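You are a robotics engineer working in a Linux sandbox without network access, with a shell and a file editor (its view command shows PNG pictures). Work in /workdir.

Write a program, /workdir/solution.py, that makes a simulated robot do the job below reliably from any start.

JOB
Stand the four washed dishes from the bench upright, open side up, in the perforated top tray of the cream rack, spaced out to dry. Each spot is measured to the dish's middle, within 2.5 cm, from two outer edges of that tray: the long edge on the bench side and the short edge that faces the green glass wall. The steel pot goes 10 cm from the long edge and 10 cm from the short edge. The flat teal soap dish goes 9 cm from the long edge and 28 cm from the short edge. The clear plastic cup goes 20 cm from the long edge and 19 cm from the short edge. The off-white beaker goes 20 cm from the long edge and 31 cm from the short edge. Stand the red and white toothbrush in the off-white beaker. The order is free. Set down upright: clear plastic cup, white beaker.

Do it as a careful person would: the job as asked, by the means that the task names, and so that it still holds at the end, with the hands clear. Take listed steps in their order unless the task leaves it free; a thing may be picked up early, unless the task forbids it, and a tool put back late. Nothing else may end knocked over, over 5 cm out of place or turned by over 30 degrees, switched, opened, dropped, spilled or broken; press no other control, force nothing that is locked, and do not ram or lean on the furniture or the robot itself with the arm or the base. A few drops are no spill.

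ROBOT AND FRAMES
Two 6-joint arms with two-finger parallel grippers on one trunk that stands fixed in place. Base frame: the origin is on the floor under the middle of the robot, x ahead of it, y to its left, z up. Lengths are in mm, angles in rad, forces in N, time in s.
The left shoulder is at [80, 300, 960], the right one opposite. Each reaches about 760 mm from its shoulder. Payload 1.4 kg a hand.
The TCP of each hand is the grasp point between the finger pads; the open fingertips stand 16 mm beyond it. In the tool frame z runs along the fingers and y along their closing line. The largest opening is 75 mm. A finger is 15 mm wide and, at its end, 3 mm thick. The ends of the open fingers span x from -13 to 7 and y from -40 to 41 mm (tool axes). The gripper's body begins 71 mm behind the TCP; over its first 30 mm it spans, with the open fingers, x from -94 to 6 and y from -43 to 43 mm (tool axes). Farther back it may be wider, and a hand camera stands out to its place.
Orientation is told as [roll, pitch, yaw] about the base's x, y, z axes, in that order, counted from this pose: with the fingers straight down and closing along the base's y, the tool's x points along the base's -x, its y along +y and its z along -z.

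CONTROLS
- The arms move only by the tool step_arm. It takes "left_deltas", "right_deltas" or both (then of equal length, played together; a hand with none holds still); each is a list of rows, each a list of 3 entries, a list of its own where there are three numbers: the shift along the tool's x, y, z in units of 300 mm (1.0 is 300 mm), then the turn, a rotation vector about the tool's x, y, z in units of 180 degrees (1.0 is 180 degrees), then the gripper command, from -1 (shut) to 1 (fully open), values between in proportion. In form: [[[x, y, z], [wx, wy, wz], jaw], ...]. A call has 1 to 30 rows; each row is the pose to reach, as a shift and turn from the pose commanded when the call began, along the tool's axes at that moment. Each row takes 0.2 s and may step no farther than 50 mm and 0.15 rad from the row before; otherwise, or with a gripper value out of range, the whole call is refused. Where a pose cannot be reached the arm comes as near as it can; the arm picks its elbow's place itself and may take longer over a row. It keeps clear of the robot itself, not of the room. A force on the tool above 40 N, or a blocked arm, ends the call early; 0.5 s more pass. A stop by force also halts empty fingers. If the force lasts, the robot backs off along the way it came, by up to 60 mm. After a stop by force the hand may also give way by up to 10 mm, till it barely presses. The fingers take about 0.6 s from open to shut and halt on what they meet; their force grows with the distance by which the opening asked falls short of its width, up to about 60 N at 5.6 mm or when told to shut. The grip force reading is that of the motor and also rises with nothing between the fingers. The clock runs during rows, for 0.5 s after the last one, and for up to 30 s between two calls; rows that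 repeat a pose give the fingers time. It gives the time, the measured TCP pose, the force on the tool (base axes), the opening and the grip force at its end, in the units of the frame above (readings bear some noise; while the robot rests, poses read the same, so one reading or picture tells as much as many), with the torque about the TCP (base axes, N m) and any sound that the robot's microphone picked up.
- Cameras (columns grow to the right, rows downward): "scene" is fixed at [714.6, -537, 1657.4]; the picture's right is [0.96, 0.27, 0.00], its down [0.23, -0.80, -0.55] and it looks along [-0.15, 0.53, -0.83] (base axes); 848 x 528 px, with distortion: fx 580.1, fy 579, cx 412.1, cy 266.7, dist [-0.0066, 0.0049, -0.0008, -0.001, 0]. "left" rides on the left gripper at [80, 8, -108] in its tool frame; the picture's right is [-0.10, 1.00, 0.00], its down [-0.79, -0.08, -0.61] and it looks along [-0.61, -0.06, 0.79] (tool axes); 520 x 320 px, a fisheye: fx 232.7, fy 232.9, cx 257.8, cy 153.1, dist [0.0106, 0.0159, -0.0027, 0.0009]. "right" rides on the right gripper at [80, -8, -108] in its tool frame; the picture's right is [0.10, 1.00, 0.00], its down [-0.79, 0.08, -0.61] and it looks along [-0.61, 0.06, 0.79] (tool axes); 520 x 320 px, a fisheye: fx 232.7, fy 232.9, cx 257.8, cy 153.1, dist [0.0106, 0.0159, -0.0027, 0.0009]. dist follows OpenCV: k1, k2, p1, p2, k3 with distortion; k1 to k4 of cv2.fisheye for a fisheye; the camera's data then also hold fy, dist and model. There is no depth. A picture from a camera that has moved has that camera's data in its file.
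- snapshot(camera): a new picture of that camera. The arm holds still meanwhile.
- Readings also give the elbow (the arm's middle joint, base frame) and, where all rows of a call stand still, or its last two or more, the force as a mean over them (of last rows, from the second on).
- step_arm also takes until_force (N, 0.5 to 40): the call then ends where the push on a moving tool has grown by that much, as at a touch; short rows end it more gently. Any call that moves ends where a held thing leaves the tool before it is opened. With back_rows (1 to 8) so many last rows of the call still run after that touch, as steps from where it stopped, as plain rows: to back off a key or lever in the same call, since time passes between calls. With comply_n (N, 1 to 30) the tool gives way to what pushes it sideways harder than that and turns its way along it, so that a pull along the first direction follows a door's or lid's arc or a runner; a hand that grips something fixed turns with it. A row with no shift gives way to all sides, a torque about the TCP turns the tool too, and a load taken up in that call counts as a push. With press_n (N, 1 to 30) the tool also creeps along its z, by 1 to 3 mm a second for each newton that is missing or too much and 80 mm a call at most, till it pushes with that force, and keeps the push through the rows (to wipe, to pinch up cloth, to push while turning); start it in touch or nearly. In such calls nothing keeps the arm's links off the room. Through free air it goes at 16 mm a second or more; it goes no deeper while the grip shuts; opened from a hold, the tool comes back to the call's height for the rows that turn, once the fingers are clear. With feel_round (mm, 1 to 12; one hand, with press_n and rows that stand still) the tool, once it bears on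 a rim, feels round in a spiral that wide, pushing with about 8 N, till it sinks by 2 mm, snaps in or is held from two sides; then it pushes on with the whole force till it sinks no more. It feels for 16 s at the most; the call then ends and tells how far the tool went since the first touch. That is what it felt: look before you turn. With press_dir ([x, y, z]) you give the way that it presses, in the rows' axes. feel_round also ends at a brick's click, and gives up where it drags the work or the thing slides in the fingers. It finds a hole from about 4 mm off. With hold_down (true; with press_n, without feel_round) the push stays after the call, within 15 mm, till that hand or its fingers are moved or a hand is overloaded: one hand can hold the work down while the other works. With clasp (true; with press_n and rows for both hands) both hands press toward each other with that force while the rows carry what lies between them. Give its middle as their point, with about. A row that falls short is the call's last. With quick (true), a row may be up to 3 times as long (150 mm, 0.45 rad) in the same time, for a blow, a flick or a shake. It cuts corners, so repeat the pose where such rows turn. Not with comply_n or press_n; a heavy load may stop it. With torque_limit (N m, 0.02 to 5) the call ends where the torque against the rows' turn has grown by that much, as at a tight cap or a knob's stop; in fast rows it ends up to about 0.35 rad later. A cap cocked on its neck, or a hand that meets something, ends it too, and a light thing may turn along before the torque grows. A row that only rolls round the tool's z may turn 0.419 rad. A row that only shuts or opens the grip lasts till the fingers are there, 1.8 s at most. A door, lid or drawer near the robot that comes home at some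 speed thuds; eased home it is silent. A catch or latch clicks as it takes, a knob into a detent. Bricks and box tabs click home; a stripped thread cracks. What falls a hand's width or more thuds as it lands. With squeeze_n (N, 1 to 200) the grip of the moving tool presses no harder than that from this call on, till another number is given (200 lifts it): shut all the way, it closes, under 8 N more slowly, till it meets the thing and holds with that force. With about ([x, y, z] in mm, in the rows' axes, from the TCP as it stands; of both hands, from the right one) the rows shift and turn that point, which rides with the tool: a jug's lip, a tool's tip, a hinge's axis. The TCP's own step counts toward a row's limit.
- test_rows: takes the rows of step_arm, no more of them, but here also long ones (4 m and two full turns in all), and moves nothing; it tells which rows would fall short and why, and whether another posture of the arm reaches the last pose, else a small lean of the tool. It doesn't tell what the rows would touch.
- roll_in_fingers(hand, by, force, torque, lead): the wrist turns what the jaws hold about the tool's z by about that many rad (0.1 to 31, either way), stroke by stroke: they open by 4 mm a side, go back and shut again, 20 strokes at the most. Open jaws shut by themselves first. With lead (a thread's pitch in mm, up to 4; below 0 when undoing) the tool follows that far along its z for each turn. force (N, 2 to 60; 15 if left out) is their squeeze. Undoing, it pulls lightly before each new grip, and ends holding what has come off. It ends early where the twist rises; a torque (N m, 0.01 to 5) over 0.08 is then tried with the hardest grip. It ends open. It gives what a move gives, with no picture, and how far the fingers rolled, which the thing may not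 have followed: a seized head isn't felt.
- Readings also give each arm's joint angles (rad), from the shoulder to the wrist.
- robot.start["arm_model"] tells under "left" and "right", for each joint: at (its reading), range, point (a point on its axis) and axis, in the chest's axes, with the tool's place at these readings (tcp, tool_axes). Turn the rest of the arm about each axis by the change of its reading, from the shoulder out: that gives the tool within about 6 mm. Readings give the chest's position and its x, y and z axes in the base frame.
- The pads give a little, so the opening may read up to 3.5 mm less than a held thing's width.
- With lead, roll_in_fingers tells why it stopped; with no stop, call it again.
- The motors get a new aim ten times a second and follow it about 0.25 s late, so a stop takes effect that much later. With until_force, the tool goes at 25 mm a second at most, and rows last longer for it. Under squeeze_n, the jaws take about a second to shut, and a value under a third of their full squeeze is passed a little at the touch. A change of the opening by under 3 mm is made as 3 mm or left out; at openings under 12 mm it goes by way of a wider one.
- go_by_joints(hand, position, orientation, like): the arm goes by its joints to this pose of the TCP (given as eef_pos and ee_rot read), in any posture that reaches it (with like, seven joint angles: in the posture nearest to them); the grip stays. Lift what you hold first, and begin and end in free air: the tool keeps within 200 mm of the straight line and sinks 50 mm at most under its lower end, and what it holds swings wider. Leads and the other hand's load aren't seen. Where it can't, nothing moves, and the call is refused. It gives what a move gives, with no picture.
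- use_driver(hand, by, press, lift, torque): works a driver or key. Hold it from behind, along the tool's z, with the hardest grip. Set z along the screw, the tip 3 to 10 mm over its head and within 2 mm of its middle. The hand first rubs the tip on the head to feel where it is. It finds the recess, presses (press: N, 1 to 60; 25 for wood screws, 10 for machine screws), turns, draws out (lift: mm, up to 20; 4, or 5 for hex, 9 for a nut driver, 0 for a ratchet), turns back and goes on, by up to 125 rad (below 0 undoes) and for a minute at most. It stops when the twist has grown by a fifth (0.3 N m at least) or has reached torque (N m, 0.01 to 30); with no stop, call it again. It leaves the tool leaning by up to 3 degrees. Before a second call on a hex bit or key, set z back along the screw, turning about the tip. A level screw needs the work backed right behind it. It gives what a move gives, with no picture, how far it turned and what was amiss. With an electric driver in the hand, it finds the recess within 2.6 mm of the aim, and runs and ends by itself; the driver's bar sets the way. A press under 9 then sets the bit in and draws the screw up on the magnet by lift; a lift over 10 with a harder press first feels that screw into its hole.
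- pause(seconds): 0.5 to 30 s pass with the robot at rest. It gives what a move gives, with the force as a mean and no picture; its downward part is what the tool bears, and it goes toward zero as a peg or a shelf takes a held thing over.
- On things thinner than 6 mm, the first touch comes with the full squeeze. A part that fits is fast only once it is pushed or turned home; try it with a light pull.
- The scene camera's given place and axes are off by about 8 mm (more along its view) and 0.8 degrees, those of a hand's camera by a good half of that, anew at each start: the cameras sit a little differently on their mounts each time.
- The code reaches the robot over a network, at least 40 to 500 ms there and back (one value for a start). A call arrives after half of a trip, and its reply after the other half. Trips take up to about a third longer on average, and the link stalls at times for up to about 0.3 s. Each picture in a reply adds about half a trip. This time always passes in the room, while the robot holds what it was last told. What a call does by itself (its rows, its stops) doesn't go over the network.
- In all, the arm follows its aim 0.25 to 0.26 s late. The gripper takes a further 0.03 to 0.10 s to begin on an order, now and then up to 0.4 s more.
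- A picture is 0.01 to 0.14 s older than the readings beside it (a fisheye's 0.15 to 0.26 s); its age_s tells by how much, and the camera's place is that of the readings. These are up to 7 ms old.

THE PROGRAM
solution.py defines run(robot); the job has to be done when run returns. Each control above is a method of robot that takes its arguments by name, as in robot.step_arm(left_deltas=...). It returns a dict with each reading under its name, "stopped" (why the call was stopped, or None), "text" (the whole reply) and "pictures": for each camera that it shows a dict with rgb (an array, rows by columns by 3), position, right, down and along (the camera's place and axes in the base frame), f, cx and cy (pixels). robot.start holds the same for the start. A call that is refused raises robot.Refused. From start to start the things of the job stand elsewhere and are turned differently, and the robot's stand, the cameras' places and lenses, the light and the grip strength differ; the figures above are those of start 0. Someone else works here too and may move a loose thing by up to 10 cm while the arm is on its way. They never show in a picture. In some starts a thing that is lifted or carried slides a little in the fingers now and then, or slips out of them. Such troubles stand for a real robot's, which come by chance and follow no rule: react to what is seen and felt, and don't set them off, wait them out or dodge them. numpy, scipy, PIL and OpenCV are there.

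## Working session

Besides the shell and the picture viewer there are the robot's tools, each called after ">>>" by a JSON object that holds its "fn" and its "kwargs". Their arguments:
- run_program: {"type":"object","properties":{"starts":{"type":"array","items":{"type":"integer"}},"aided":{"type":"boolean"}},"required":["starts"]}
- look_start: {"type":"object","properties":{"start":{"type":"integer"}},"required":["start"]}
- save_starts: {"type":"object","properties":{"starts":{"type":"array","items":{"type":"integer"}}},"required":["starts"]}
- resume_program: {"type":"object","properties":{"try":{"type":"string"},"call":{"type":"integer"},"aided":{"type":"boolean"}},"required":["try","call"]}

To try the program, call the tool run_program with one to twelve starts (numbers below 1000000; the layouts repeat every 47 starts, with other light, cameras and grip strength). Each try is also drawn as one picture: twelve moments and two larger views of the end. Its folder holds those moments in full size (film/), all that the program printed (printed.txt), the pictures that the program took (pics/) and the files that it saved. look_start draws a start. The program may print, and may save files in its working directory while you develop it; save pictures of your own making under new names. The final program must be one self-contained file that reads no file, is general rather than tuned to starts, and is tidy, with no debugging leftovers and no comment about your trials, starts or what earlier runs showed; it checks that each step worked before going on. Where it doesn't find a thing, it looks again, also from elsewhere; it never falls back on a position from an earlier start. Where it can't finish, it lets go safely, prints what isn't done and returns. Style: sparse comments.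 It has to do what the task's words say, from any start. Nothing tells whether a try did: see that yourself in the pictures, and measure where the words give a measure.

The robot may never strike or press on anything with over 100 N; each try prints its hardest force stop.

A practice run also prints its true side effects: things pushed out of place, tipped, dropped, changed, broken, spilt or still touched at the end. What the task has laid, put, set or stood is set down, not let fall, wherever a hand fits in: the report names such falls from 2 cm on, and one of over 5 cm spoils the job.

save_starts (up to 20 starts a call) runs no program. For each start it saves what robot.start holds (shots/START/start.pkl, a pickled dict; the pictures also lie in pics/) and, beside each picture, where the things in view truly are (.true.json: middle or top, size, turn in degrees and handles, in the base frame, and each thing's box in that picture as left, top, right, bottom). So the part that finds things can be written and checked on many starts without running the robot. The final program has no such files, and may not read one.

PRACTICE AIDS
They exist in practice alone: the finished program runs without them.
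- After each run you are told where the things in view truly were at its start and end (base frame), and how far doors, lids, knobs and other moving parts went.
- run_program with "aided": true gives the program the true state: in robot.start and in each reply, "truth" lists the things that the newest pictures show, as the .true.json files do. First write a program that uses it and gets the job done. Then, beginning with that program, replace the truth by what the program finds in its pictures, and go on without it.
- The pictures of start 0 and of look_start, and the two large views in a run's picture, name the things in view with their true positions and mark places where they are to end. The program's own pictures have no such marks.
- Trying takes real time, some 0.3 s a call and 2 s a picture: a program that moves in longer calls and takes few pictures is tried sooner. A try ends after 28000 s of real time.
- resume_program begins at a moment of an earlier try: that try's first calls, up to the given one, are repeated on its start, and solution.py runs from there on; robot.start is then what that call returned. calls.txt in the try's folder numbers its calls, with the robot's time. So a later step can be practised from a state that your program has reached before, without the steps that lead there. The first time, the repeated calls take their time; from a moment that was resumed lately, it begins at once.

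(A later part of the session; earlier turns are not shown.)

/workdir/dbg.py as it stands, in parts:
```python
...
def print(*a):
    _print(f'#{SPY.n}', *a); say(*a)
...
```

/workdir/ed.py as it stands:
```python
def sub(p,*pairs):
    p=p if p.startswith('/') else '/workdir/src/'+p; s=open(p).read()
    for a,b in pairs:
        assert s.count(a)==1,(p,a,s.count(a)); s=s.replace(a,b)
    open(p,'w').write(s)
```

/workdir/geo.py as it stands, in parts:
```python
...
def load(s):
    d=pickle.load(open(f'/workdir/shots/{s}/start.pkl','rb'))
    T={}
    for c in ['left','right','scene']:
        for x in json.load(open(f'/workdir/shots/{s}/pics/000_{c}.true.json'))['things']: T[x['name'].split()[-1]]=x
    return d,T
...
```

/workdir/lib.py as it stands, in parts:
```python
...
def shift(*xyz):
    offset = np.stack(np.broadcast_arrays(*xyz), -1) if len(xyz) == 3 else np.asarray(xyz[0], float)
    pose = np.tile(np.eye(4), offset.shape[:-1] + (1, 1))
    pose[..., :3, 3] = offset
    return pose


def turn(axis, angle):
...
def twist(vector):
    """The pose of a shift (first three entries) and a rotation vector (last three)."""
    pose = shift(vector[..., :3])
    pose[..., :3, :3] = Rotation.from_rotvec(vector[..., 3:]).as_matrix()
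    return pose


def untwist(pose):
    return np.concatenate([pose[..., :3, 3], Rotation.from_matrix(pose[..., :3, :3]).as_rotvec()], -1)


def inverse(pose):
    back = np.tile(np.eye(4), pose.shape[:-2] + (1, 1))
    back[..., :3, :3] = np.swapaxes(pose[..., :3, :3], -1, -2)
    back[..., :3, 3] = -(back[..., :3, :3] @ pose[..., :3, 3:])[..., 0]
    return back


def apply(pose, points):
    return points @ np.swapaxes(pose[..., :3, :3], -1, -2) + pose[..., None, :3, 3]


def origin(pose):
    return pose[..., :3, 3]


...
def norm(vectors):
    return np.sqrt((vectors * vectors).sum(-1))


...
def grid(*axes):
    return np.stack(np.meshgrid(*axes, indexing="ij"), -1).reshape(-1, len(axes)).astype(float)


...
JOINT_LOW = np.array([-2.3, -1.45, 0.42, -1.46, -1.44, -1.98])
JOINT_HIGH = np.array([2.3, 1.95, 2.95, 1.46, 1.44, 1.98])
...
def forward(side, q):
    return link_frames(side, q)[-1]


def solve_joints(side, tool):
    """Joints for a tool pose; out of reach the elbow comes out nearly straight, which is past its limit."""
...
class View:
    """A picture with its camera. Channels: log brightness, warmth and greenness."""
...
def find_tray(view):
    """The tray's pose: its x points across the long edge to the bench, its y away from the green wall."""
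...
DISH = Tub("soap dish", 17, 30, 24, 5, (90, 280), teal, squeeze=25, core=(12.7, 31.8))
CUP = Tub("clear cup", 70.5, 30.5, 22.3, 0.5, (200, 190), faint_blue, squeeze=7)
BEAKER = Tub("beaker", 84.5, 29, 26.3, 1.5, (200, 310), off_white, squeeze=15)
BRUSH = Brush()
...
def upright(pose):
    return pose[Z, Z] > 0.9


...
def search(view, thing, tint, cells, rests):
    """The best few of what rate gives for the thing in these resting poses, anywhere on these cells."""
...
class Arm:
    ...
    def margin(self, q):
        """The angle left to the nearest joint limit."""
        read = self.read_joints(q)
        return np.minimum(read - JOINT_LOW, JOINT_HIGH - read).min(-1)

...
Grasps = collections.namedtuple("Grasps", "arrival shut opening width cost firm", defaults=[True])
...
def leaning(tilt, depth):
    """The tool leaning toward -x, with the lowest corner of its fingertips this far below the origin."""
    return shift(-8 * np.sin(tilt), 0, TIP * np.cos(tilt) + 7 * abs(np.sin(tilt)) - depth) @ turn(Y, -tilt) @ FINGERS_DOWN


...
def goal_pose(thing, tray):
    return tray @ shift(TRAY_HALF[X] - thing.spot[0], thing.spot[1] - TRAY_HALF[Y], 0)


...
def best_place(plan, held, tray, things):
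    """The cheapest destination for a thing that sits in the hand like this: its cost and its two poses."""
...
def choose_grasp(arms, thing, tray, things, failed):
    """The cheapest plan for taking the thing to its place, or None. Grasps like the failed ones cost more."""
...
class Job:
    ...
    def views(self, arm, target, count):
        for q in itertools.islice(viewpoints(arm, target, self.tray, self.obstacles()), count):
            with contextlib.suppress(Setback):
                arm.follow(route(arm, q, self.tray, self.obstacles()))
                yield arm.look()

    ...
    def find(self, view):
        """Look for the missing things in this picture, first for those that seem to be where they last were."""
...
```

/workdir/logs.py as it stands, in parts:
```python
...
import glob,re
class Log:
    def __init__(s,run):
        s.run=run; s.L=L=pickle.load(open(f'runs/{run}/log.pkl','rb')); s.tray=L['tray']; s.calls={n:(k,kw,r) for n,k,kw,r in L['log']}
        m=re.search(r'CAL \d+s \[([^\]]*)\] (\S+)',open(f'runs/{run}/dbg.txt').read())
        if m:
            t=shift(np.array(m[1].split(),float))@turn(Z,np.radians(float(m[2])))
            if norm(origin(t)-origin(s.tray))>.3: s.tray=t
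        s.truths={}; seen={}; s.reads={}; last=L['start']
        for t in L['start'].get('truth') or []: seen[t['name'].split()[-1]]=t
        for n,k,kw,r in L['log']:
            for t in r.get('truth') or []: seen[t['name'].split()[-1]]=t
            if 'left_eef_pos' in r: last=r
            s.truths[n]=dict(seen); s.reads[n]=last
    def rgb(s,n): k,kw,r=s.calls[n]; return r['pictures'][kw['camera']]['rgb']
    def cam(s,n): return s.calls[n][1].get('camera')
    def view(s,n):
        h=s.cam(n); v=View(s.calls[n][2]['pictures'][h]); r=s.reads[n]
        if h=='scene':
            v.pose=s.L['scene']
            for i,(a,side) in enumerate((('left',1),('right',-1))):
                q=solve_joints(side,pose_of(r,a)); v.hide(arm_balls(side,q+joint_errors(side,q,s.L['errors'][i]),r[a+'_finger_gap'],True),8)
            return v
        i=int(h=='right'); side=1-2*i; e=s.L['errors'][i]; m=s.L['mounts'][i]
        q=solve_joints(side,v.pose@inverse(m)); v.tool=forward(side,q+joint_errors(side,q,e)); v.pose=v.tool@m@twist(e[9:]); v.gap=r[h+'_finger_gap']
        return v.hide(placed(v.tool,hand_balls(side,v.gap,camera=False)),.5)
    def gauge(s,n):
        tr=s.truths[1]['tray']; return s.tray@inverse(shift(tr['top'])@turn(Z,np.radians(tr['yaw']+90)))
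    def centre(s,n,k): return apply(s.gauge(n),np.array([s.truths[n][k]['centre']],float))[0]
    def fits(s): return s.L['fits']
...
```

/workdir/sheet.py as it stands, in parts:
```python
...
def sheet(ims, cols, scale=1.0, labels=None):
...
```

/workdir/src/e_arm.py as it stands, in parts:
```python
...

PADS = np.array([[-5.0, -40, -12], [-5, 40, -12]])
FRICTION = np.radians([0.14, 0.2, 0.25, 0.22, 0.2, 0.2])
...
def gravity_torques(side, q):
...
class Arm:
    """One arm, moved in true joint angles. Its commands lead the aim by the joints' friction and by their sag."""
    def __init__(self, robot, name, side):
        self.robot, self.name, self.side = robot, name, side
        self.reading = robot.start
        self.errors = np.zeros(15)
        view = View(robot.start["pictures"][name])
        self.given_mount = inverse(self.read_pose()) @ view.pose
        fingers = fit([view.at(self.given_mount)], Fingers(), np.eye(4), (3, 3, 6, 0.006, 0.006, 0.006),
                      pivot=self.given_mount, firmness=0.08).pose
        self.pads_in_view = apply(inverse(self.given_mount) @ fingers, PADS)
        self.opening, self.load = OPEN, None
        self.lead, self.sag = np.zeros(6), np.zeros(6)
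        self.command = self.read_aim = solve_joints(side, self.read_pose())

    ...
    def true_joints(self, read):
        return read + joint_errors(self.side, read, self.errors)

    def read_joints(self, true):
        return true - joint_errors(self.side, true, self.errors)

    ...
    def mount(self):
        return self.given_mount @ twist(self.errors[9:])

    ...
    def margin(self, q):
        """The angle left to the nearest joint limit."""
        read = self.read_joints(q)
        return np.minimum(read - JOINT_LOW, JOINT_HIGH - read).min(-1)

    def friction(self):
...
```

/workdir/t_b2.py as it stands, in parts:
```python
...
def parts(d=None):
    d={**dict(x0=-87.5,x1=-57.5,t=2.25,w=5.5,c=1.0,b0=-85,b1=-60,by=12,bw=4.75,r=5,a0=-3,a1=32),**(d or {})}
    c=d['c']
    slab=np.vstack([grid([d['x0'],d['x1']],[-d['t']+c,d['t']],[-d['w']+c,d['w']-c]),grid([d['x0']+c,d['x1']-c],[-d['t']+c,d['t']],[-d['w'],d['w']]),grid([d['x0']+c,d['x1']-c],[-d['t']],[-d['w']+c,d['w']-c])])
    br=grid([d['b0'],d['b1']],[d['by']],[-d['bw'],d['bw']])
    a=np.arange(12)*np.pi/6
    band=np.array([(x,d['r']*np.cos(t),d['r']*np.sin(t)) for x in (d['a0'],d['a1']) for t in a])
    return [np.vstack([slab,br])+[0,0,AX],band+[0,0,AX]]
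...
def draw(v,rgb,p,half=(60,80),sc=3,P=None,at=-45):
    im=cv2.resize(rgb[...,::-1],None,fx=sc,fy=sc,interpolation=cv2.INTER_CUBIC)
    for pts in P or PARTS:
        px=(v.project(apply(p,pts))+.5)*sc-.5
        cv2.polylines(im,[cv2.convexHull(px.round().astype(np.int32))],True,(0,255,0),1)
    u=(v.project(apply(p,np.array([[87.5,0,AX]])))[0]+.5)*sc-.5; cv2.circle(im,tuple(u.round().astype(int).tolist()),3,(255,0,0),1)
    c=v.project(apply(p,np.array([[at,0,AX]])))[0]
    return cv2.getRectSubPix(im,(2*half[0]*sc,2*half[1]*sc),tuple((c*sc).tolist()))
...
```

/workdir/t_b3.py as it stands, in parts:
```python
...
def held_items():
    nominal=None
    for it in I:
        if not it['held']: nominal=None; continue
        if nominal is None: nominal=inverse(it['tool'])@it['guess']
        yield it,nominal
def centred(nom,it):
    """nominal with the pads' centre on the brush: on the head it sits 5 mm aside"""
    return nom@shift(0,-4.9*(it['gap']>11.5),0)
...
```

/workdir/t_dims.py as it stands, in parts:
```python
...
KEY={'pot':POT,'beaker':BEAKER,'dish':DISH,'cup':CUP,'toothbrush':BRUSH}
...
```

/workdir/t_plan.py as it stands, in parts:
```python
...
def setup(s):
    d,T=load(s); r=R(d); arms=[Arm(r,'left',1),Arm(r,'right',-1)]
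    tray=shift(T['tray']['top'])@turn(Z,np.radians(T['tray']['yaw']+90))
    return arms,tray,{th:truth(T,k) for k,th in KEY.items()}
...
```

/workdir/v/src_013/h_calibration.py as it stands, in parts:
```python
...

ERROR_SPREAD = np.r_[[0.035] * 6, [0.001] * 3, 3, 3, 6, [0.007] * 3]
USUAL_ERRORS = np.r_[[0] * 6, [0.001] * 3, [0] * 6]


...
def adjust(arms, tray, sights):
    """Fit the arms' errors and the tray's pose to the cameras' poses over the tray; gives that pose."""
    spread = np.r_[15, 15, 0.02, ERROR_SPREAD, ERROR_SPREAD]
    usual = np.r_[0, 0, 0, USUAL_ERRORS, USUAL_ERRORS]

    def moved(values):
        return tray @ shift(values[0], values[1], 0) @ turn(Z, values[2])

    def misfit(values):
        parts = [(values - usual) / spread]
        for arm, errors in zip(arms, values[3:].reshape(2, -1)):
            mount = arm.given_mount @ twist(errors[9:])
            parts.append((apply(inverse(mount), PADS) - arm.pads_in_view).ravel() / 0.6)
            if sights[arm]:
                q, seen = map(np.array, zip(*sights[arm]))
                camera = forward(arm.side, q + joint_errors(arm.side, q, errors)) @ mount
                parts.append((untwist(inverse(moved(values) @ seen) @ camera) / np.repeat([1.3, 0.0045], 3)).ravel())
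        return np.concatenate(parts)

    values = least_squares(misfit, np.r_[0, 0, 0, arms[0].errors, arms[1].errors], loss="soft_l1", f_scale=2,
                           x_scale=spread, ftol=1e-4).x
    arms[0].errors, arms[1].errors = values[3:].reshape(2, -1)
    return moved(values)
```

```bash
cd /workdir && head -12 t_id.py; cat build.py ed.py; cat lib.py | head -20; cat verb.py res_cfg.py resume.py; grep -n "joint_errors" *.py src/*.py | grep -v "^solution"
```

```text
from t_tray import *
import pickle
from sheet import sheet
np.set_printoptions(precision=2)
def pose_of(d,h):
    p=shift(d[h+'_eef_pos']); p[:3,:3]=Rotation.from_euler('xyz',d[h+'_ee_rot']).as_matrix(); return p@FINGERS_DOWN
def jac(side,q):
    T=forward(side,q); D=forward(side,q+1e-5*np.eye(6))
    return np.c_[(origin(D)-origin(T))/1000,Rotation.from_matrix(D[:,:3,:3]@T[:3,:3].T).as_rotvec()].T/1e-5
def series(run,h):
    L=pickle.load(open(f'runs/{run}/log.pkl','rb')); side=1 if h=='left' else -1
    cmd=pose_of(L['start'],h); out=[]
import glob,sys
def source(extra=()):
    return ''.join(open(f).read() for f in sorted(glob.glob('/workdir/src/*.py'))+list(extra))
if __name__=='__main__':
    open('/workdir/lib.py','w').write(source())
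    open('/workdir/solution.py','w').write(source(sys.argv[1:]).rstrip()+'\n')
def sub(p,*pairs):
    p=p if p.startswith('/') else '/workdir/src/'+p; s=open(p).read()
    for a,b in pairs:
        assert s.count(a)==1,(p,a,s.count(a)); s=s.replace(a,b)
    open(p,'w').write(s)
"""Stand the washed dishes in the rack's top tray and the toothbrush in the beaker.

The holes in the tray serve as a calibration target for the cameras and both arms. The things are found
by fitting their outlines to the pictures, and each grasp is chosen so that the hand is clear both where
it takes the thing and where it sets it down. Lengths are in mm; poses are 4x4 matrices in the base frame.
"""
import collections
import contextlib
import copy
import itertools

import cv2
import numpy as np
from scipy import ndimage
from scipy.optimize import least_squares
from scipy.spatial.transform import Rotation

X, Y, Z = range(3)
BENCH_Z, TRAY_Z, RIM_Z = 800.0, 820.0, 851.0
TRAY_HALF = np.array([133.0, 190.0])
VERBOSE = 2

RES = ('014_start1052', 79)
ROUNDS = 2
DROP = (X, 50, [0, -30, 10])

# ================= RESUME (dev only): RES = (run, call) comes from res_cfg.py
def _resumed_init(job, robot):
    L = pickle.load(open(f'/workdir/runs/{RES[0]}/log.pkl', 'rb'))
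    now = robot.start; robot.start = L['start']; _plain_init(job, robot)
    log = [e for e in L['log'] if e[0] <= RES[1]]
    job.tray = L['tray']; names = {v: k for k, v in KEYS.items()}
    job.things = {names[k]: p for k, p in L['state'][max(n for n in L['state'] if n <= RES[1])].items()}; job.missing = []
    first = None
    for n, k, kw, r in log:
        if k == 'snapshot' and kw['camera'] == 'scene' and first is None and n > 20:
            first = True; job.scene = View(L['start']['pictures']['scene']).at(L['scene'])
            job.first_scene = job.without_arms(View(r['pictures']['scene']).at(L['scene'])); job.scene = job.first_scene
        if k == 'step_arm':
            for arm, e in zip(job.arms, L['errors']):
                arm.errors = e
                if arm.name + '_deltas' in kw:
                    a, b, jaw = kw[arm.name + '_deltas'][-1]; arm.reading = r; arm.opening = (jaw + 1) * OPEN / 2
                    arm.command = solve_joints(arm.side, arm.read_pose() if r['stopped'] else forward(arm.side, arm.command) @ twist(np.r_[np.array(a) * 300, np.array(b) * np.pi]))
                    arm.stay(); arm.sag = arm.command - arm.read_aim
    job.calibrate = lambda: None
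_plain_init = Job.__init__
Job.__init__ = _resumed_init

def _drop_work(job):
    if globals().get('DROP') is not None:
        arm = min(job.arms, key=lambda a: a.opening); axis, angle, move = DROP
        t = arm.tool; arm.glide(shift(move) @ shift(origin(t)) @ turn(axis, np.radians(angle)) @ shift(-origin(t)) @ t, 12); arm.grip(OPEN)
        arm.glide(shift(0, 0, 50) @ backed_off(arm.tool, 40))
    _plain_work(job)
_plain_work = Job.work
Job.work = _drop_work
lib.py:701:def joint_errors(side, q, errors):
lib.py:728:        return read + joint_errors(self.side, read, self.errors)
lib.py:731:        return true - joint_errors(self.side, true, self.errors)
lib.py:1128:                camera = forward(arm.side, q + joint_errors(arm.side, q, errors)) @ mount
lib_old.py:605:def joint_errors(side, q, errors):
lib_old.py:637:        return read + joint_errors(self.side, read, self.errors)
lib_old.py:640:        return true - joint_errors(self.side, true, self.errors)
lib_old.py:956:                camera = forward(arm.side, q + joint_errors(arm.side, q, errors)) @ mount
logs.py:24:                q=solve_joints(side,pose_of(r,a)); v.hide(arm_balls(side,q+joint_errors(side,q,s.L['errors'][i]),r[a+'_finger_gap'],True),8)
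logs.py:27:        q=solve_joints(side,v.pose@inverse(m)); v.tool=forward(side,q+joint_errors(side,q,e)); v.pose=v.tool@m@twist(e[9:]); v.gap=r[h+'_finger_gap']
t_s10.py:8:    t=shift(s[:,None]*D)@forward(side,q+joint_errors(side,q,v[:9]))
t_s10.py:17:    qq=q[i]+joint_errors(side,q[i],v[:9]); qt=solve_joints(side,t[i])
t_s11.py:11:        flex=origin(forward(side,HOME+joint_errors(side,HOME,v[:9])))-origin(forward(side,HOME+v[:6]))
t_s2.py:8:        cam=forward(side,q+joint_errors(side,q,e))@s['mounts'][i]@twist(e[9:]); true=s['tray']@seen
t_s3.py:12:            q=r[5]; est=G@forward(side,q+joint_errors(side,q,e)); rad=np.array([np.cos(q[0]),np.sin(q[0]),0]); err=r[8]*rad+r[9]*np.cross([0,0,1],rad)+[0,0,r[10]]
t_s5.py:11:        q=solve_joints(-1,pose_of(g.reads[n],'right')); t=q+joint_errors(-1,q,g.L['errors'][1]); fr=link_frames(-1,t)
t_s7.py:10:    t=forward(side,q+joint_errors(side,q,v[:9])); r=forward(side,q)
t_s7.py:14:    if kind=='home': t=shift((origin(forward(side,HOME))-origin(forward(side,HOME+joint_errors(side,HOME,v[:9]))))*v[15]/15)@t
t_s7.py:34:        v=out['base'][0]; home=origin(forward(side,HOME+joint_errors(side,HOME,v[:9])))-origin(forward(side,HOME))
t_s8.py:15:            qt=qq+joint_errors(side,qq,v[:9]); dq,sv=jinv(side,qt,D)
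t_s9.py:3:def Dof(side,v): return origin(forward(side,HOME))-origin(forward(side,HOME+joint_errors(side,HOME,v[:9])))+[-2.8,2.5*side,0]+v[15:18]
t_s9.py:13:            t=q+joint_errors(side,q,v[:9]); t=t+corr(side,t,D,eps,L,p)
t_s9.py:15:            t=q+joint_errors(side,q,v[:9]); t0=t
src/e_arm.py:25:def joint_errors(side, q, errors):
src/e_arm.py:52:        return read + joint_errors(self.side, read, self.errors)
src/e_arm.py:55:        return true - joint_errors(self.side, true, self.errors)
src/h_calibration.py:38:                camera = forward(arm.side, q + joint_errors(arm.side, q, errors)) @ mount
```

```bash
cd /workdir && cp -r src src_023 && python3 - <<'E'
from ed import sub
sub('e_arm.py',
('''PADS = np.array(''','''HOME = np.array([0, 0.466, 1.628, 1.045, 0, 0])
PADS = np.array('''),
('''def joint_errors(side, q, errors):
    """How far the true joints lie from their readings: six offsets, and three joints that flex under gravity."""
    return errors[:6] + np.r_[0, errors[6:9], 0, 0] * gravity_torques(side, q)
''','''def joint_errors(side, q, errors):
    """Six offsets, and three joints that flex under gravity."""
    return errors[:6] + np.r_[0, errors[6:9], 0, 0] * gravity_torques(side, q)


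def readings(side, q, errors):
    """What the joints read at these true angles.

    The readings leave out the shift that the errors give the tool at home, as far as 0.1 rad of any joint can do that.
    """
    at_home = origin(forward(side, HOME + joint_errors(side, HOME, errors)) - forward(side, HOME)) + errors[15:]
    tool = forward(side, q)
    amends = solve_joints(side, shift(at_home) @ tool) - solve_joints(side, tool)
    return q - joint_errors(side, q, errors) + amends * 0.1 / np.maximum(abs(amends).max(-1, keepdims=True), 0.1)
'''),
('''        self.errors = np.zeros(15)
''','''        self.errors = self.usual_errors = np.r_[[0] * 6, 0.0004, 0.00115, 0.00115, [0] * 6, 2.9, -1.8 * side, 0]
'''),
('''        return read + joint_errors(self.side, read, self.errors)
''','''        true = read
        for _ in range(6):
            true = true + read - self.read_joints(true)
        return true
'''),
('''        return true - joint_errors(self.side, true, self.errors)
''','''        return readings(self.side, true, self.errors)
'''),
('twist(self.errors[9:])','twist(self.errors[9:15])'),
('''        return np.minimum(read - JOINT_LOW, JOINT_HIGH - read).min(-1)
''','''        return np.minimum(np.minimum(read - JOINT_LOW, JOINT_HIGH - read).min(-1), (q - JOINT_LOW)[..., 2])
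'''))
sub('h_calibration.py',
('''ERROR_SPREAD = np.r_[[0.035] * 6, [0.001] * 3, 3, 3, 6, [0.007] * 3]
USUAL_ERRORS = np.r_[[0] * 6, [0.001] * 3, [0] * 6]
''','''# An arm's errors: its joints' offsets, their flex, the twist of the camera on its mount, the tool's shift at home.
ERROR_SPREAD = np.r_[[0.008] * 3, 0.05, 0.04, 0.04, 0.0006, 0.0004, 0.0003, 3, 3, 6, [0.006] * 3, [1.5] * 3]
'''),
('USUAL_ERRORS, USUAL_ERRORS]','arms[0].usual_errors, arms[1].usual_errors]'),
('twist(errors[9:])','twist(errors[9:15])'),
('''                camera = forward(arm.side, q + joint_errors(arm.side, q, errors)) @ mount
                parts.append((untwist(inverse(moved(values) @ seen) @ camera) / np.repeat([1.3, 0.0045], 3)).ravel())
''','''                true = solve_joints(arm.side, moved(values) @ seen @ inverse(mount))
                read, expected = forward(arm.side, np.array([q, readings(arm.side, true, errors)])) @ mount
                parts.append((untwist(inverse(expected) @ read) / np.repeat([1.3, 0.0045], 3)).ravel())
'''))
sub('/workdir/logs.py',
('class Log:','''def truej(side,q,e):
    if len(e)==15: return q+joint_errors(side,q,e)
    t=q
    for _ in range(6): t=t+q-readings(side,t,e)
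    return t
class Log:'''),
("q+joint_errors(side,q,s.L['errors'][i])","truej(side,q,s.L['errors'][i])"),
("forward(side,q+joint_errors(side,q,e)); v.pose=v.tool@m@twist(e[9:])","forward(side,truej(side,q,e)); v.pose=v.tool@m@twist(e[9:15])"))
E
python3 build.py verb.py dbg.py && cat > t_s12.py <<'E'
from logs import *
import time
np.set_printoptions(precision=1,suppress=True,linewidth=220)
S=pickle.load(open('sights.pkl','rb')); out=[]; NEW={}
for run,s in S.items():
    if run[:3]=='024': continue
    g=Log(run)
    class R: start=g.L['start']
    arms=[Arm(R,'left',1),Arm(R,'right',-1)]
    ncal=int(re.search(r'#(\d+) CAL',open(f'runs/{run}/dbg.txt').read())[1])
    sights={a:[(x[1],x[2]) for x in s['sights'][a.name] if x[0]<=ncal] for a in arms}
    rough=find_tray(View(R.start['pictures']['scene']))
    t=time.time(); tray=adjust(arms,rough,sights); t=time.time()-t
    true=inverse(s['gauge'])@s['tray']; G=tray@inverse(true); NEW[run]=(tray,[a.errors for a in arms])
    print(run[9:],f'{t:.1f}s','gauge',(untwist(inverse(true)@tray)*[1,1,1,57,57,57])[[0,1,5]],'old',(untwist(inverse(true)@s['tray'])*[1,1,1,57,57,57])[[0,1,5]],flush=True)
    last=None
    for f in g.fits():
        n=f[0]
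        if n==last or f[1]=='toothbrush' or g.cam(n+1)!='scene' or f[4][1]<0.3 or len(f[2])>1 or not upright(f[4][0]): continue
        last=n; th=KEY[f[1]]; a=arms[g.cam(n)=='right']
        q=solve_joints(a.side,View(g.calls[n][2]['pictures'][a.name]).pose@inverse(a.given_mount))
        cam=forward(a.side,a.true_joints(q))@a.mount
        p=apply(cam@inverse(f[2][0])@f[4][0],th.anchor[None])[0]
        c=apply(G,np.array([g.truths[n+1][f[1]]['centre']],float))[0]
        out.append((run[9:],n,f[1],a.name[0],np.degrees(q[2]),p-c,apply(f[4][0],th.anchor[None])[0]-g.centre(n+1,f[1])))
pickle.dump(NEW,open('newcal.pkl','wb'))
new=np.array([norm(o[5]) for o in out]); old=np.array([norm(o[6]) for o in out])
print(len(out),'new',np.percentile(new,[50,80,90,95,99]),'old',np.percentile(old,[50,80,90,95,99]))
for i in np.argsort(-np.maximum(new,old))[:40]: print(*out[i][:4],round(out[i][4]),out[i][5],out[i][6])
E
python3 t_s12.py
```

```text
105 0.8s gauge [ 0.9 -3.4 -0. ] old [-8.3 -2.2 -0.4]
148 0.8s gauge [-0.4 -0.2  0.1] old [ 6.2 16.1  2.4]
17 0.9s gauge [ 1.4 -0.2  0.1] old [10.9 -8.  -1. ]
190 0.6s gauge [0.9 0.5 0.2] old [ 1.4 -2.1  0.1]
24 0.5s gauge [ 0.4 -0.4  0. ] old [6.5 2.7 0.3]
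52 0.8s gauge [ 0.2 -0.3 -0.1] old [3.1 7.3 1.3]
6 0.8s gauge [ 0.5 -1.2 -0. ] old [-0.1 -8.9 -1.1]
60 0.7s gauge [-1.3 -1.3 -0.1] old [-11.4  -2.1   0.2]
1005 0.7s gauge [-1.1  0.3  0.2] old [-12.8   0.7  -0. ]
1052 0.7s gauge [-0.  -0.3  0.1] old [-12.   -0.5  -0. ]
1414 0.7s gauge [-0.5  0.6 -0.2] old [5.2 7.3 1.8]
1466 0.7s gauge [ 1.   0.7 -0.2] old [-1.   2.2  0.5]
1525 0.5s gauge [-0.2 -0.6 -0. ] old [-5.8 -5.7 -1. ]
1574 0.8s gauge [-1.8  0.7 -0.1] old [9.7 3.7 0.9]
1623 1.1s gauge [0.2 0.2 0.2] old [10.2 14.6  2.6]
1673 0.7s gauge [0.  0.8 0. ] old [ 6.2 -3.3 -0.1]
1723 0.6s gauge [-0.1 -0.9  0. ] old [ 8.4 -4.  -0.5]
1772 0.6s gauge [ 1.5  0.2 -0.4] old [13.9 -8.5 -1.2]
1828 0.6s gauge [ 0.3 -0.3 -0.2] old [1.8 8.2 1.1]
1879 0.6s gauge [ 0.2  0.3 -0.2] old [-9.1  2.3  0.6]
2360 0.9s gauge [-0.4  0.3  0.2] old [ -6.3 -18.1  -3.1]
2411 0.7s gauge [-0.4  0.2 -0.1] old [13.3 -0.2 -0.1]
2459 0.6s gauge [ 0.1 -1.1 -0. ] old [11.2 -1.4 -0.1]
2507 0.6s gauge [-0.6  0.1  0.1] old [-6.8 -2.3 -0.2]
2557 0.6s gauge [-0.7 -0.1 -0. ] old [1.4 1.9 0.4]
2605 0.7s gauge [ 0.2 -0.7 -0.1] old [6.4 1.6 0.5]
2654 1.0s gauge [-1.   0.7 -0.2] old [-14.4   0.1  -0.1]
2705 0.7s gauge [ 0.9 -1.3 -0. ] old [11.1  6.3  0.9]
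2753 0.7s gauge [-0.2  0.2  0. ] old [ 6.3 -1.5 -0.1]
2802 0.6s gauge [ 0.5 -0.2  0. ] old [6.9 5.4 0.5]
250 new [4.4 5.8 6.8 8.6 9.3] old [ 4.5  5.8  6.8  8.7 10.5]
105 42 dish l 59 [-1.3  9.9 -1.8] [-2.2 11.  -3.3]
2360 72 cup r 43 [-2.  -0.8  3.6] [10.8  2.2  0.5]
60 42 dish l 52 [-1.9  7.8  3.8] [2.7 9.3 4.2]
105 98 beaker l 54 [-2.9  6.2 -5.8] [-3.2  7.3 -6.7]
1879 43 dish l 64 [-7.3  6.8  2.4] [-3.3  7.   2.6]
190 163 pot r 46 [-5.6 -0.4 -7. ] [-5.5 -0.2 -8.1]
190 166 pot r 48 [-5.6  0.6 -6.6] [-5.6  0.7 -7.7]
1052 42 dish l 48 [-1.2  7.6  4.1] [4.8 7.2 4. ]
1623 165 pot r 70 [ 7.7  1.5 -5.1] [ 3.1  1.8 -3.6]
105 95 beaker l 55 [-1.3 -1.3 -8.1] [-2.1 -0.1 -9.1]
1574 71 cup r 48 [ 8.  -4.8  0.1] [ 2.2 -3.3  0.1]
105 39 dish l 63 [-2.7  6.4 -2.6] [-3.7  7.5 -4. ]
1673 42 dish l 63 [-3.9  7.6  2.4] [-3.9  7.8  2.6]
1005 43 dish l 53 [-2.   8.8 -0.7] [ 1.4  8.3 -0.9]
2654 282 pot r 46 [ 1.5 -5.7 -2.1] [ 6.6 -5.8 -1. ]
2705 73 cup r 55 [ 5.4  6.  -3.7] [ 1.   5.7 -3.6]
1828 44 dish l 83 [-5.2  6.9  2. ] [-4.   7.2  1.4]
1772 57 dish l 54 [2.7 7.3 1.1] [-4.   7.8  0.5]
1828 167 pot l 57 [-2.9 -4.9 -4.7] [-2.6 -6.1 -5.7]
2411 39 dish l 40 [0.4 1.5 3.7] [-7.2  0.8  4.8]
1574 134 pot r 49 [ 7.3 -4.3 -1. ] [ 1.1 -2.9 -0.9]
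1623 68 cup r 55 [ 7.7  2.4 -0.3] [-1.   2.5  2.3]
1574 137 pot r 45 [ 6.1 -4.9 -1. ] [-1.1 -3.2 -0.9]
1623 71 cup r 51 [6.8 3.9 0.6] [-3.   3.9  3.5]
2654 70 cup r 50 [2.4 0.7 2.3] [7.  0.5 3.4]
1466 51 dish l 42 [-2.1  7.   1.9] [1.5 5.4 1.4]
1879 181 pot r 47 [ 2.2 -0.9 -6.4] [ 2.4 -0.3 -7.2]
2411 42 dish l 43 [0.1 0.2 2.4] [-6.8 -0.5  3.2]
52 175 pot r 50 [-2.2 -0.2 -5.8] [-2.1  0.5 -7. ]
2360 257 dish r 67 [-5.3  1.8  4.6] [-5.8  1.6  3.4]
1828 164 pot l 64 [-0.8 -4.9 -2.8] [-0.8 -6.  -3.7]
1879 40 dish l 70 [-5.8  2.8  2.9] [-3.   3.   3.1]
2360 69 cup r 51 [-5.1  0.8  2.7] [6.  3.6 0. ]
17 42 dish l 57 [ 2.   6.5 -0.6] [-1.6  5.8 -0.1]
190 74 cup l 52 [-1.  -6.2  0.2] [-1.5 -6.7 -0.9]
2654 217 beaker l 100 [-5.2  0.7  2. ] [-6.4  0.9  2.2]
1005 173 pot r 58 [-4.9  0.7 -4.7] [-1.9  1.6 -5.1]
1623 168 pot r 66 [ 6.1 -0.6 -3. ] [ 0.2 -0.4 -1.1]
52 45 dish l 69 [-4.1  5.3 -0.7] [-3.4  5.2 -0.8]
2360 42 dish l 61 [-0.1  6.3  2.4] [0.1 2.8 2.1]
```

```bash
cd /workdir && for r in runs/01[345]_* runs/023_*; do [ -f $r/dbg.txt ] && python3 - $r <<'E'
import sys,re
L=open(sys.argv[1]+'/dbg.txt').read().split('\n')
for i,l in enumerate(L):
    if 'PLAN toothbrush' in l:
        g=next((x for x in L[i:i+40] if 'grip 0 ' in x),'')
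        print(sys.argv[1][14:],l.split('toothbrush')[1],g[g.find('gap'):][:10])
E
done; cat t_plan.py t_brushviews.py
```

```text
105  ('right', 'cost 3.5 tilt 40 askew 0', [-75.0, 0.0, 17.0]) gap 13.7 F
17  ('right', 'cost 11.8 tilt 45 askew 10', [-76.0, -1.0, 17.0]) gap 13.1 F
190  ('left', 'cost 1.5 tilt 35 askew 0', [-55.0, 0.0, 18.0]) gap 6.2 F 
24  ('right', 'cost 11.5 tilt 45 askew 20', [-75.0, -2.0, 17.0]) gap 13.2 F
52  ('right', 'cost 1.0 tilt 40 askew 0', [-40.0, 0.0, 17.0]) gap 6.2 F 
52  None gap 5.0 F 
52  None 
6  ('right', 'cost 3.7 tilt 40 askew 0', [-75.0, 0.0, 17.0]) gap 13.2 F
60  ('right', 'cost 0.8 tilt 35 askew 0', [-40.0, 0.0, 18.0]) gap 6.3 F 
1005  ('right', 'cost 3.5 tilt 35 askew 0', [-40.0, 0.0, 18.0]) gap 6.2 F 
1052  ('right', 'cost 3.6 tilt 40 askew 0', [-40.0, 0.0, 17.0]) gap 6.3 F 
1414  ('right', 'cost 3.9 tilt 40 askew 0', [-40.0, 0.0, 17.0]) gap 6.2 F 
1466  ('right', 'cost 4.3 tilt 40 askew 0', [-40.0, 0.0, 17.0]) gap 6.1 F 
1525  ('right', 'cost 3.6 tilt 40 askew 0', [-40.0, 0.0, 17.0]) gap 6.1 F 
1574  ('right', 'cost 3.5 tilt 35 askew 0', [-40.0, 0.0, 18.0]) gap 6.9 F 
1574  None gap 6.9 F 
1574  None 
1623  ('right', 'cost 4.4 tilt 40 askew 0', [-40.0, 0.0, 17.0]) gap 6.1 F 
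1673  ('left', 'cost 4.6 tilt 40 askew 0', [-40.0, 0.0, 17.0]) gap 6.2 F 
1723  ('left', 'cost 4.5 tilt 40 askew 0', [-40.0, 0.0, 17.0]) gap 6.2 F 
1772  ('right', 'cost 4.1 tilt 35 askew 0', [-40.0, 0.0, 18.0]) gap 6.3 F 
1828  ('left', 'cost 3.8 tilt 30 askew 0', [-39.0, 0.0, 18.0]) gap 6.3 F 
1879  ('left', 'cost 4.4 tilt 35 askew 0', [-40.0, 0.0, 18.0]) gap 6.1 F 
2360  ('right', 'firm True open 34 place 3.0 tilt 33 askew 0', [-39.0, 0.0, 18.0]) gap 6.2 F 
2411  ('right', 'firm True open 34 place 3.8 tilt 40 askew 0', [-40.0, 0.0, 17.0]) gap 5.9 F 
2459  ('right', 'firm True open 34 place 3.7 tilt 40 askew 0', [-40.0, 0.0, 17.0]) gap 5.5 F 
2507  ('right', 'firm True open 34 place 3.5 tilt 40 askew 0', [-40.0, 0.0, 17.0]) gap 6.2 F 
2557  ('right', 'firm True open 34 place 3.6 tilt 40 askew 0', [-40.0, 0.0, 17.0]) gap 0.0 F 
2557  ('right', 'firm True open 34 place 3.7 tilt 35 askew 0', [-55.0, 0.0, 18.0]) gap 6.2 F 
2605  ('right', 'firm True open 34 place 3.8 tilt 40 askew 0', [-40.0, 0.0, 17.0]) gap 6.3 F 
2654  ('left', 'firm True open 34 place 3.8 tilt 35 askew 0', [-40.0, 0.0, 18.0]) gap 14.0 F
2654  ('right', 'firm True open 34 place 3.5 tilt 32 askew 0', [-54.0, 0.0, 18.0]) gap 14.0 F
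2654  ('right', 'firm True open 34 place 4.3 tilt 30 askew 10', [-39.0, 1.0, 18.0]) gap 6.1 F 
2654  ('right', 'firm True open 34 place 4.5 tilt 28 askew 0', [-74.0, 0.0, 18.0]) gap 13.1 F
2705  ('right', 'firm True open 34 place 4.5 tilt 40 askew 0', [-75.0, 0.0, 17.0]) gap 13.6 F
2753  ('right', 'firm True open 34 place 3.6 tilt 40 askew 0', [-40.0, 0.0, 17.0]) gap 6.2 F 
2802  ('right', 'firm True open 34 place 3.8 tilt 40 askew 10', [-55.0, -1.0, 17.0]) gap 6.3 F 
from t_dims import *
class R:
    def __init__(s,d): s.start=d
def setup(s):
    d,T=load(s); r=R(d); arms=[Arm(r,'left',1),Arm(r,'right',-1)]
    tray=shift(T['tray']['top'])@turn(Z,np.radians(T['tray']['yaw']+90))
    return arms,tray,{th:truth(T,k) for k,th in KEY.items()}
if __name__=='__main__':
  order=[KEY[k] for k in sys.argv[2].split(',')]
  for s in eval(sys.argv[1]):
    arms,tray,things=setup(s); out=f'{s:2d} {origin(tray)[:2]}'; t=time.time()
    for th in order:
        b=choose_grasp(arms,th,tray,things,[])
        if b is None: out+=f' | {th.name[-4:]} NONE            '
        else:
            tool=things[th]@b.arrival; ask=np.degrees(norm(untwist(b.held@b.arrival)[3:]))
            out+=f' | {th.name[-4:]} {b.arm.name[0]} c{best_place(b,b.held,tray,things)[0]:4.1f} t{np.degrees(np.arccos(-tool[2,2])):2.0f} a{ask:2.0f} {b.arrival[0,3] if th is BRUSH else b.width:3.0f} d{th.height-backed_off(b.arrival,0)[2,3]:2.0f}{"" if b.firm else "!"}'
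        if th is BRUSH: things[th]=destinations(th,tray,things)[0][0]
        else: things[th]=goal_pose(th,tray)
    print(out,f'{time.time()-t:.1f}s',flush=True)
from logs import *
import os
items=[]
for run in sorted(os.listdir('runs')):
    if not os.path.exists(f'runs/{run}/log.pkl') or int(run[:3])<13 or 16<=int(run[:3])<=22: continue
    try: g=Log(run)
    except Exception as e: print(run,e); continue
    last=None
    for f in g.fits():
        if f[1]!='toothbrush' or f[0]==last: continue
        last=n=f[0]
        if g.cam(n+1)!='scene': continue
        two=len(f[2])==2
        tr=g.truths[n+1]['toothbrush']
        h=g.view(n); s=g.view(n+1)
        items.append(dict(run=run,n=n,held=two,hand=g.calls[n][2]['pictures'][g.cam(n)],scene=g.calls[n+1][2]['pictures']['scene'],hpose=h.pose,spose=s.pose,hclear=h.clear,sclear=s.clear,tool=h.tool,gap=h.gap,side=1 if g.cam(n)=='left' else -1,
            guess=f[3],found=[x[4] for x in g.fits() if x[0]==n],truth=tr,centre=g.centre(n+1,'toothbrush'),gauge=g.gauge(n),tray=g.tray,state=g.L['state'].get(n+1),read=g.reads[n],errors=g.L['errors']))
    print(run,len(items))
pickle.dump(items,open('brushviews.pkl','wb'))
```

```bash
cd /workdir && cat > t_plan2.py <<'E'
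from t_plan import *
import lib
def mk(alongs):
    def bg(opening):
        along, tilt, askew, flip = grid(alongs, np.radians(np.arange(-50, 51, 2.5)), np.radians(np.arange(-30, 31, 10)), [0, np.pi]).T
        at = shift(along, 0, 0) @ turn(Z, flip)
        return Grasps(at @ turn(Z, askew) @ leaning(tilt, 0), at @ leaning(tilt, 0), opening, 6, 12 * askew ** 2 + abs(along + 35) / 20 + 2 * (along < -70) + (34 - opening) / 3)
    return bg
for s in eval(sys.argv[1]):
    arms,tray,things=setup(s); out=f'{s:2d}'
    for th in (DISH,CUP,BEAKER): things[th]=goal_pose(th,tray)
    for al in ([-78,-70,-50,-35,-15,10],[-43,-35,-15,10],[-35,-25,-15,10]):
        lib.brush_grasps=mk(al); b=lib.choose_grasp(arms,BRUSH,tray,things,[])
        if b is None: out+=' | NONE                       '; continue
        tool=things[BRUSH]@b.arrival; ask=np.degrees(norm(untwist(b.held@b.arrival)[3:])); q=solve_joints(b.arm.side,tool)
        out+=f' | {b.arm.name[0]} c{best_place(b,b.held,tray,things)[0]:4.1f} t{np.degrees(np.arcsin(b.arrival[0,2])):3.0f} fl{np.sign(b.arrival[1,1]):2.0f} a{ask:2.0f} {b.arrival[0,3]:3.0f} o{b.opening:2.0f} m{b.arm.margin(q):.2f}'
    print(out,flush=True)
E
(python3 t_plan2.py 'range(24)' > /tmp/a.txt & python3 t_plan2.py 'range(24,47)' > /tmp/b.txt; wait); cat /tmp/a.txt /tmp/b.txt
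```

```text
 0 | r c 3.8 t 40 fl 1 a 0 -40 o34 m0.40 | r c 3.6 t 38 fl 1 a 0 -48 o34 m0.37 | r c 3.8 t 40 fl 1 a 0 -40 o34 m0.40
 1 | l c 4.5 t 40 fl 1 a 0 -40 o34 m0.40 | l c 4.5 t 40 fl 1 a 0 -40 o34 m0.40 | l c 4.5 t 40 fl 1 a 0 -40 o34 m0.40
 2 | l c 4.5 t 40 fl 1 a 0 -40 o34 m0.40 | l c 4.5 t 40 fl 1 a 0 -40 o34 m0.40 | l c 4.5 t 40 fl 1 a 0 -40 o34 m0.40
 3 | r c 3.8 t 40 fl 1 a 0 -40 o34 m0.40 | r c 3.6 t 38 fl 1 a 0 -48 o34 m0.37 | r c 3.8 t 40 fl 1 a 0 -40 o34 m0.40
 4 | r c 3.8 t 40 fl 1 a 0 -40 o34 m0.40 | r c 3.6 t 38 fl 1 a 0 -48 o34 m0.37 | r c 3.8 t 40 fl 1 a 0 -40 o34 m0.40
 5 | r c 3.8 t 40 fl 1 a 0 -40 o34 m0.40 | r c 3.6 t 38 fl 1 a 0 -48 o34 m0.37 | r c 3.8 t 40 fl 1 a 0 -40 o34 m0.40
 6 | r c 4.5 t 40 fl 1 a 0 -75 o34 m0.19 | r c 4.1 t 39 fl 1 a20 -48 o34 m0.09 | r c 3.9 t 44 fl 1 a10 -41 o34 m0.07
 7 | r c 3.8 t 40 fl 1 a 0 -40 o34 m0.40 | r c 3.6 t 38 fl 1 a 0 -48 o34 m0.37 | r c 3.8 t 40 fl 1 a 0 -40 o34 m0.40
 8 | l c 3.6 t 28 fl 1 a 0 -39 o34 m0.25 | l c 3.6 t 28 fl 1 a 0 -39 o34 m0.25 | l c 3.6 t 28 fl 1 a 0 -39 o34 m0.25
 9 | r c 3.8 t 40 fl 1 a 0 -40 o34 m0.40 | r c 3.6 t 38 fl 1 a 0 -48 o34 m0.37 | r c 3.8 t 40 fl 1 a 0 -40 o34 m0.40
10 | r c 3.8 t 40 fl 1 a 0 -40 o34 m0.40 | r c 3.6 t 38 fl 1 a 0 -48 o34 m0.37 | r c 3.8 t 40 fl 1 a 0 -40 o34 m0.40
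11 | r c 4.5 t 40 fl 1 a 0 -75 o34 m0.19 | r c 4.1 t 39 fl 1 a20 -48 o34 m0.09 | r c 3.9 t 44 fl 1 a10 -41 o34 m0.07
12 | l c 4.5 t 40 fl 1 a 0 -40 o34 m0.40 | l c 4.5 t 40 fl 1 a 0 -40 o34 m0.40 | l c 4.5 t 40 fl 1 a 0 -40 o34 m0.40
13 | r c 3.8 t 40 fl 1 a 0 -40 o34 m0.40 | r c 3.6 t 38 fl 1 a 0 -48 o34 m0.37 | r c 3.8 t 40 fl 1 a 0 -40 o34 m0.40
14 | r c 3.8 t 40 fl 1 a 0 -40 o34 m0.40 | r c 3.6 t 38 fl 1 a 0 -48 o34 m0.37 | r c 3.8 t 40 fl 1 a 0 -40 o34 m0.40
15 | r c 3.8 t 40 fl 1 a 0 -40 o34 m0.40 | r c 3.6 t 38 fl 1 a 0 -48 o34 m0.37 | r c 3.8 t 40 fl 1 a 0 -40 o34 m0.40
16 | r c 3.8 t 40 fl 1 a 0 -40 o34 m0.40 | r c 3.6 t 38 fl 1 a 0 -48 o34 m0.37 | r c 3.8 t 40 fl 1 a 0 -40 o34 m0.40
17 | r c 4.7 t 39 fl 1 a20 -75 o34 m0.16 | l c17.9 t 35 fl 1 a 9 -62 o 0 m0.36 | l c17.9 t 35 fl 1 a 9 -62 o 0 m0.36
18 | r c 3.8 t 40 fl 1 a 0 -40 o34 m0.40 | r c 3.6 t 38 fl 1 a 0 -48 o34 m0.37 | r c 3.8 t 40 fl 1 a 0 -40 o34 m0.40
19 | r c 3.8 t 40 fl 1 a 0 -40 o34 m0.40 | r c 3.6 t 38 fl 1 a 0 -48 o34 m0.37 | r c 3.8 t 40 fl 1 a 0 -40 o34 m0.40
20 | r c 3.8 t 40 fl 1 a 0 -40 o34 m0.40 | r c 3.6 t 38 fl 1 a 0 -48 o34 m0.37 | r c 3.8 t 40 fl 1 a 0 -40 o34 m0.40
21 | r c 3.8 t 40 fl 1 a 0 -40 o34 m0.40 | r c 3.6 t 38 fl 1 a 0 -48 o34 m0.37 | r c 3.8 t 40 fl 1 a 0 -40 o34 m0.40
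22 | l c 4.5 t 40 fl 1 a 0 -40 o34 m0.40 | l c 4.5 t 40 fl 1 a 0 -40 o34 m0.40 | l c 4.5 t 40 fl 1 a 0 -40 o34 m0.40
23 | r c 3.1 t 33 fl 1 a 0 -39 o34 m0.29 | r c 3.1 t 33 fl 1 a 0 -39 o34 m0.29 | r c 3.1 t 33 fl 1 a 0 -39 o34 m0.29
24 | r c 4.7 t 39 fl 1 a20 -75 o34 m0.16 | l c17.9 t 35 fl 1 a 9 -62 o 0 m0.36 | l c17.9 t 35 fl 1 a 9 -62 o 0 m0.36
25 | r c 3.1 t 33 fl 1 a 0 -39 o34 m0.29 | r c 3.1 t 33 fl 1 a 0 -39 o34 m0.29 | r c 3.1 t 33 fl 1 a 0 -39 o34 m0.29
26 | r c 4.1 t 39 fl 1 a10 -55 o34 m0.35 | r c 4.1 t 39 fl 1 a10 -48 o34 m0.25 | r c 4.1 t 42 fl 1 a10 -40 o34 m0.30
27 | r c 3.8 t 40 fl 1 a 0 -40 o34 m0.40 | r c 3.6 t 38 fl 1 a 0 -48 o34 m0.37 | r c 3.8 t 40 fl 1 a 0 -40 o34 m0.40
28 | l c 4.5 t 40 fl 1 a 0 -40 o34 m0.40 | l c 4.5 t 40 fl 1 a 0 -40 o34 m0.40 | l c 4.5 t 40 fl 1 a 0 -40 o34 m0.40
29 | r c 4.1 t 39 fl 1 a10 -55 o34 m0.35 | r c 4.1 t 39 fl 1 a10 -48 o34 m0.25 | r c 4.1 t 42 fl 1 a10 -40 o34 m0.30
30 | l c 3.6 t 28 fl 1 a 0 -39 o34 m0.25 | l c 3.6 t 28 fl 1 a 0 -39 o34 m0.25 | l c 3.6 t 28 fl 1 a 0 -39 o34 m0.25
31 | l c 4.5 t 40 fl 1 a 0 -40 o34 m0.40 | l c 4.5 t 40 fl 1 a 0 -40 o34 m0.40 | l c 4.5 t 40 fl 1 a 0 -40 o34 m0.40
32 | l c 4.5 t 40 fl 1 a 0 -40 o34 m0.40 | l c 4.5 t 40 fl 1 a 0 -40 o34 m0.40 | l c 4.5 t 40 fl 1 a 0 -40 o34 m0.40
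33 | r c 3.1 t 33 fl 1 a 0 -39 o34 m0.29 | r c 3.1 t 33 fl 1 a 0 -39 o34 m0.29 | r c 3.1 t 33 fl 1 a 0 -39 o34 m0.29
34 | r c 3.1 t 28 fl 1 a 0 -39 o34 m0.37 | r c 3.1 t 28 fl 1 a 0 -39 o34 m0.37 | r c 3.1 t 28 fl 1 a 0 -39 o34 m0.37
35 | r c 3.8 t 40 fl 1 a 0 -40 o34 m0.40 | r c 3.6 t 38 fl 1 a 0 -48 o34 m0.37 | r c 3.8 t 40 fl 1 a 0 -40 o34 m0.40
36 | l c 3.6 t 28 fl 1 a 0 -39 o34 m0.25 | l c 3.6 t 28 fl 1 a 0 -39 o34 m0.25 | l c 3.6 t 28 fl 1 a 0 -39 o34 m0.25
37 | r c 3.8 t 40 fl 1 a 0 -40 o34 m0.40 | r c 3.6 t 38 fl 1 a 0 -48 o34 m0.37 | r c 3.8 t 40 fl 1 a 0 -40 o34 m0.40
38 | r c 3.8 t 40 fl 1 a 0 -40 o34 m0.40 | r c 3.6 t 38 fl 1 a 0 -48 o34 m0.37 | r c 3.8 t 40 fl 1 a 0 -40 o34 m0.40
39 | r c 3.8 t 40 fl 1 a 0 -40 o34 m0.40 | r c 3.6 t 38 fl 1 a 0 -48 o34 m0.37 | r c 3.8 t 40 fl 1 a 0 -40 o34 m0.40
40 | l c 4.5 t 40 fl 1 a 0 -40 o34 m0.40 | l c 4.5 t 40 fl 1 a 0 -40 o34 m0.40 | l c 4.5 t 40 fl 1 a 0 -40 o34 m0.40
41 | r c 3.1 t 33 fl 1 a 0 -39 o34 m0.29 | r c 3.1 t 33 fl 1 a 0 -39 o34 m0.29 | r c 3.1 t 33 fl 1 a 0 -39 o34 m0.29
42 | l c 3.6 t 28 fl 1 a 0 -39 o34 m0.25 | l c 3.6 t 28 fl 1 a 0 -39 o34 m0.25 | l c 3.6 t 28 fl 1 a 0 -39 o34 m0.25
43 | l c 4.5 t 40 fl 1 a 0 -40 o34 m0.40 | l c 4.5 t 40 fl 1 a 0 -40 o34 m0.40 | l c 4.5 t 40 fl 1 a 0 -40 o34 m0.40
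44 | r c 4.1 t 39 fl 1 a10 -55 o34 m0.35 | r c 4.1 t 39 fl 1 a10 -48 o34 m0.25 | r c 4.1 t 42 fl 1 a10 -40 o34 m0.30
45 | l c 3.6 t 28 fl 1 a 0 -39 o34 m0.25 | l c 3.6 t 28 fl 1 a 0 -39 o34 m0.25 | l c 3.6 t 28 fl 1 a 0 -39 o34 m0.25
46 | l c 4.5 t 40 fl 1 a 0 -40 o34 m0.40 | l c 4.5 t 40 fl 1 a 0 -40 o34 m0.40 | l c 4.5 t 40 fl 1 a 0 -40 o34 m0.40
```

```bash
cd /workdir && cat t_b4.py; cat > t_b5.py <<'E'
from t_b3 import *
ims=[];lab=[]
L=[(it,nom) for it,nom in held_items() if it['gap']>11.5 and '2654' not in it['run']]
L2=[(it,nom) for it,nom in held_items() if it['gap']<11.5]
for it,nom in L[:4]+L2[4:6]:
    vs=views(it); p=it['tool']@centred(nom,it)
    ims.append(np.hstack([draw(vs[0],it['hand']['rgb'],p,(70,70),3),draw(vs[1],it['scene']['rgb'],p,(70,70),3,at=0)])); lab.append(f"{it['run'][9:]}#{it['n']}")
cv2.imwrite('v/a.png',sheet(ims,2,labels=lab))
E
python3 t_b5.py
```

```text
from t_b3 import *
for it,nom in held_items():
    if it['gap']>10 or it['truth']['tilt']<60: continue
    vs=views(it); p,m,q,p0=infit(it,nom,vs,(1,0)); e,t=err(it,p)
    name='left' if it['side']>0 else 'right'; r=it['read']
    qi=solve_joints(it['side'],pose_of(r,name)); j=np.array(r[name+'_joint angles'])
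    er=it['errors'][int(it['side']<0)]
    d=origin(forward(it['side'],qi))-origin(pose_of(r,name))
    print(it['run'][9:],it['n'],name,'err',e,'q',np.degrees(qi),'read',np.degrees(j),'ikres',d,'offs',np.degrees(er[:6]))
```

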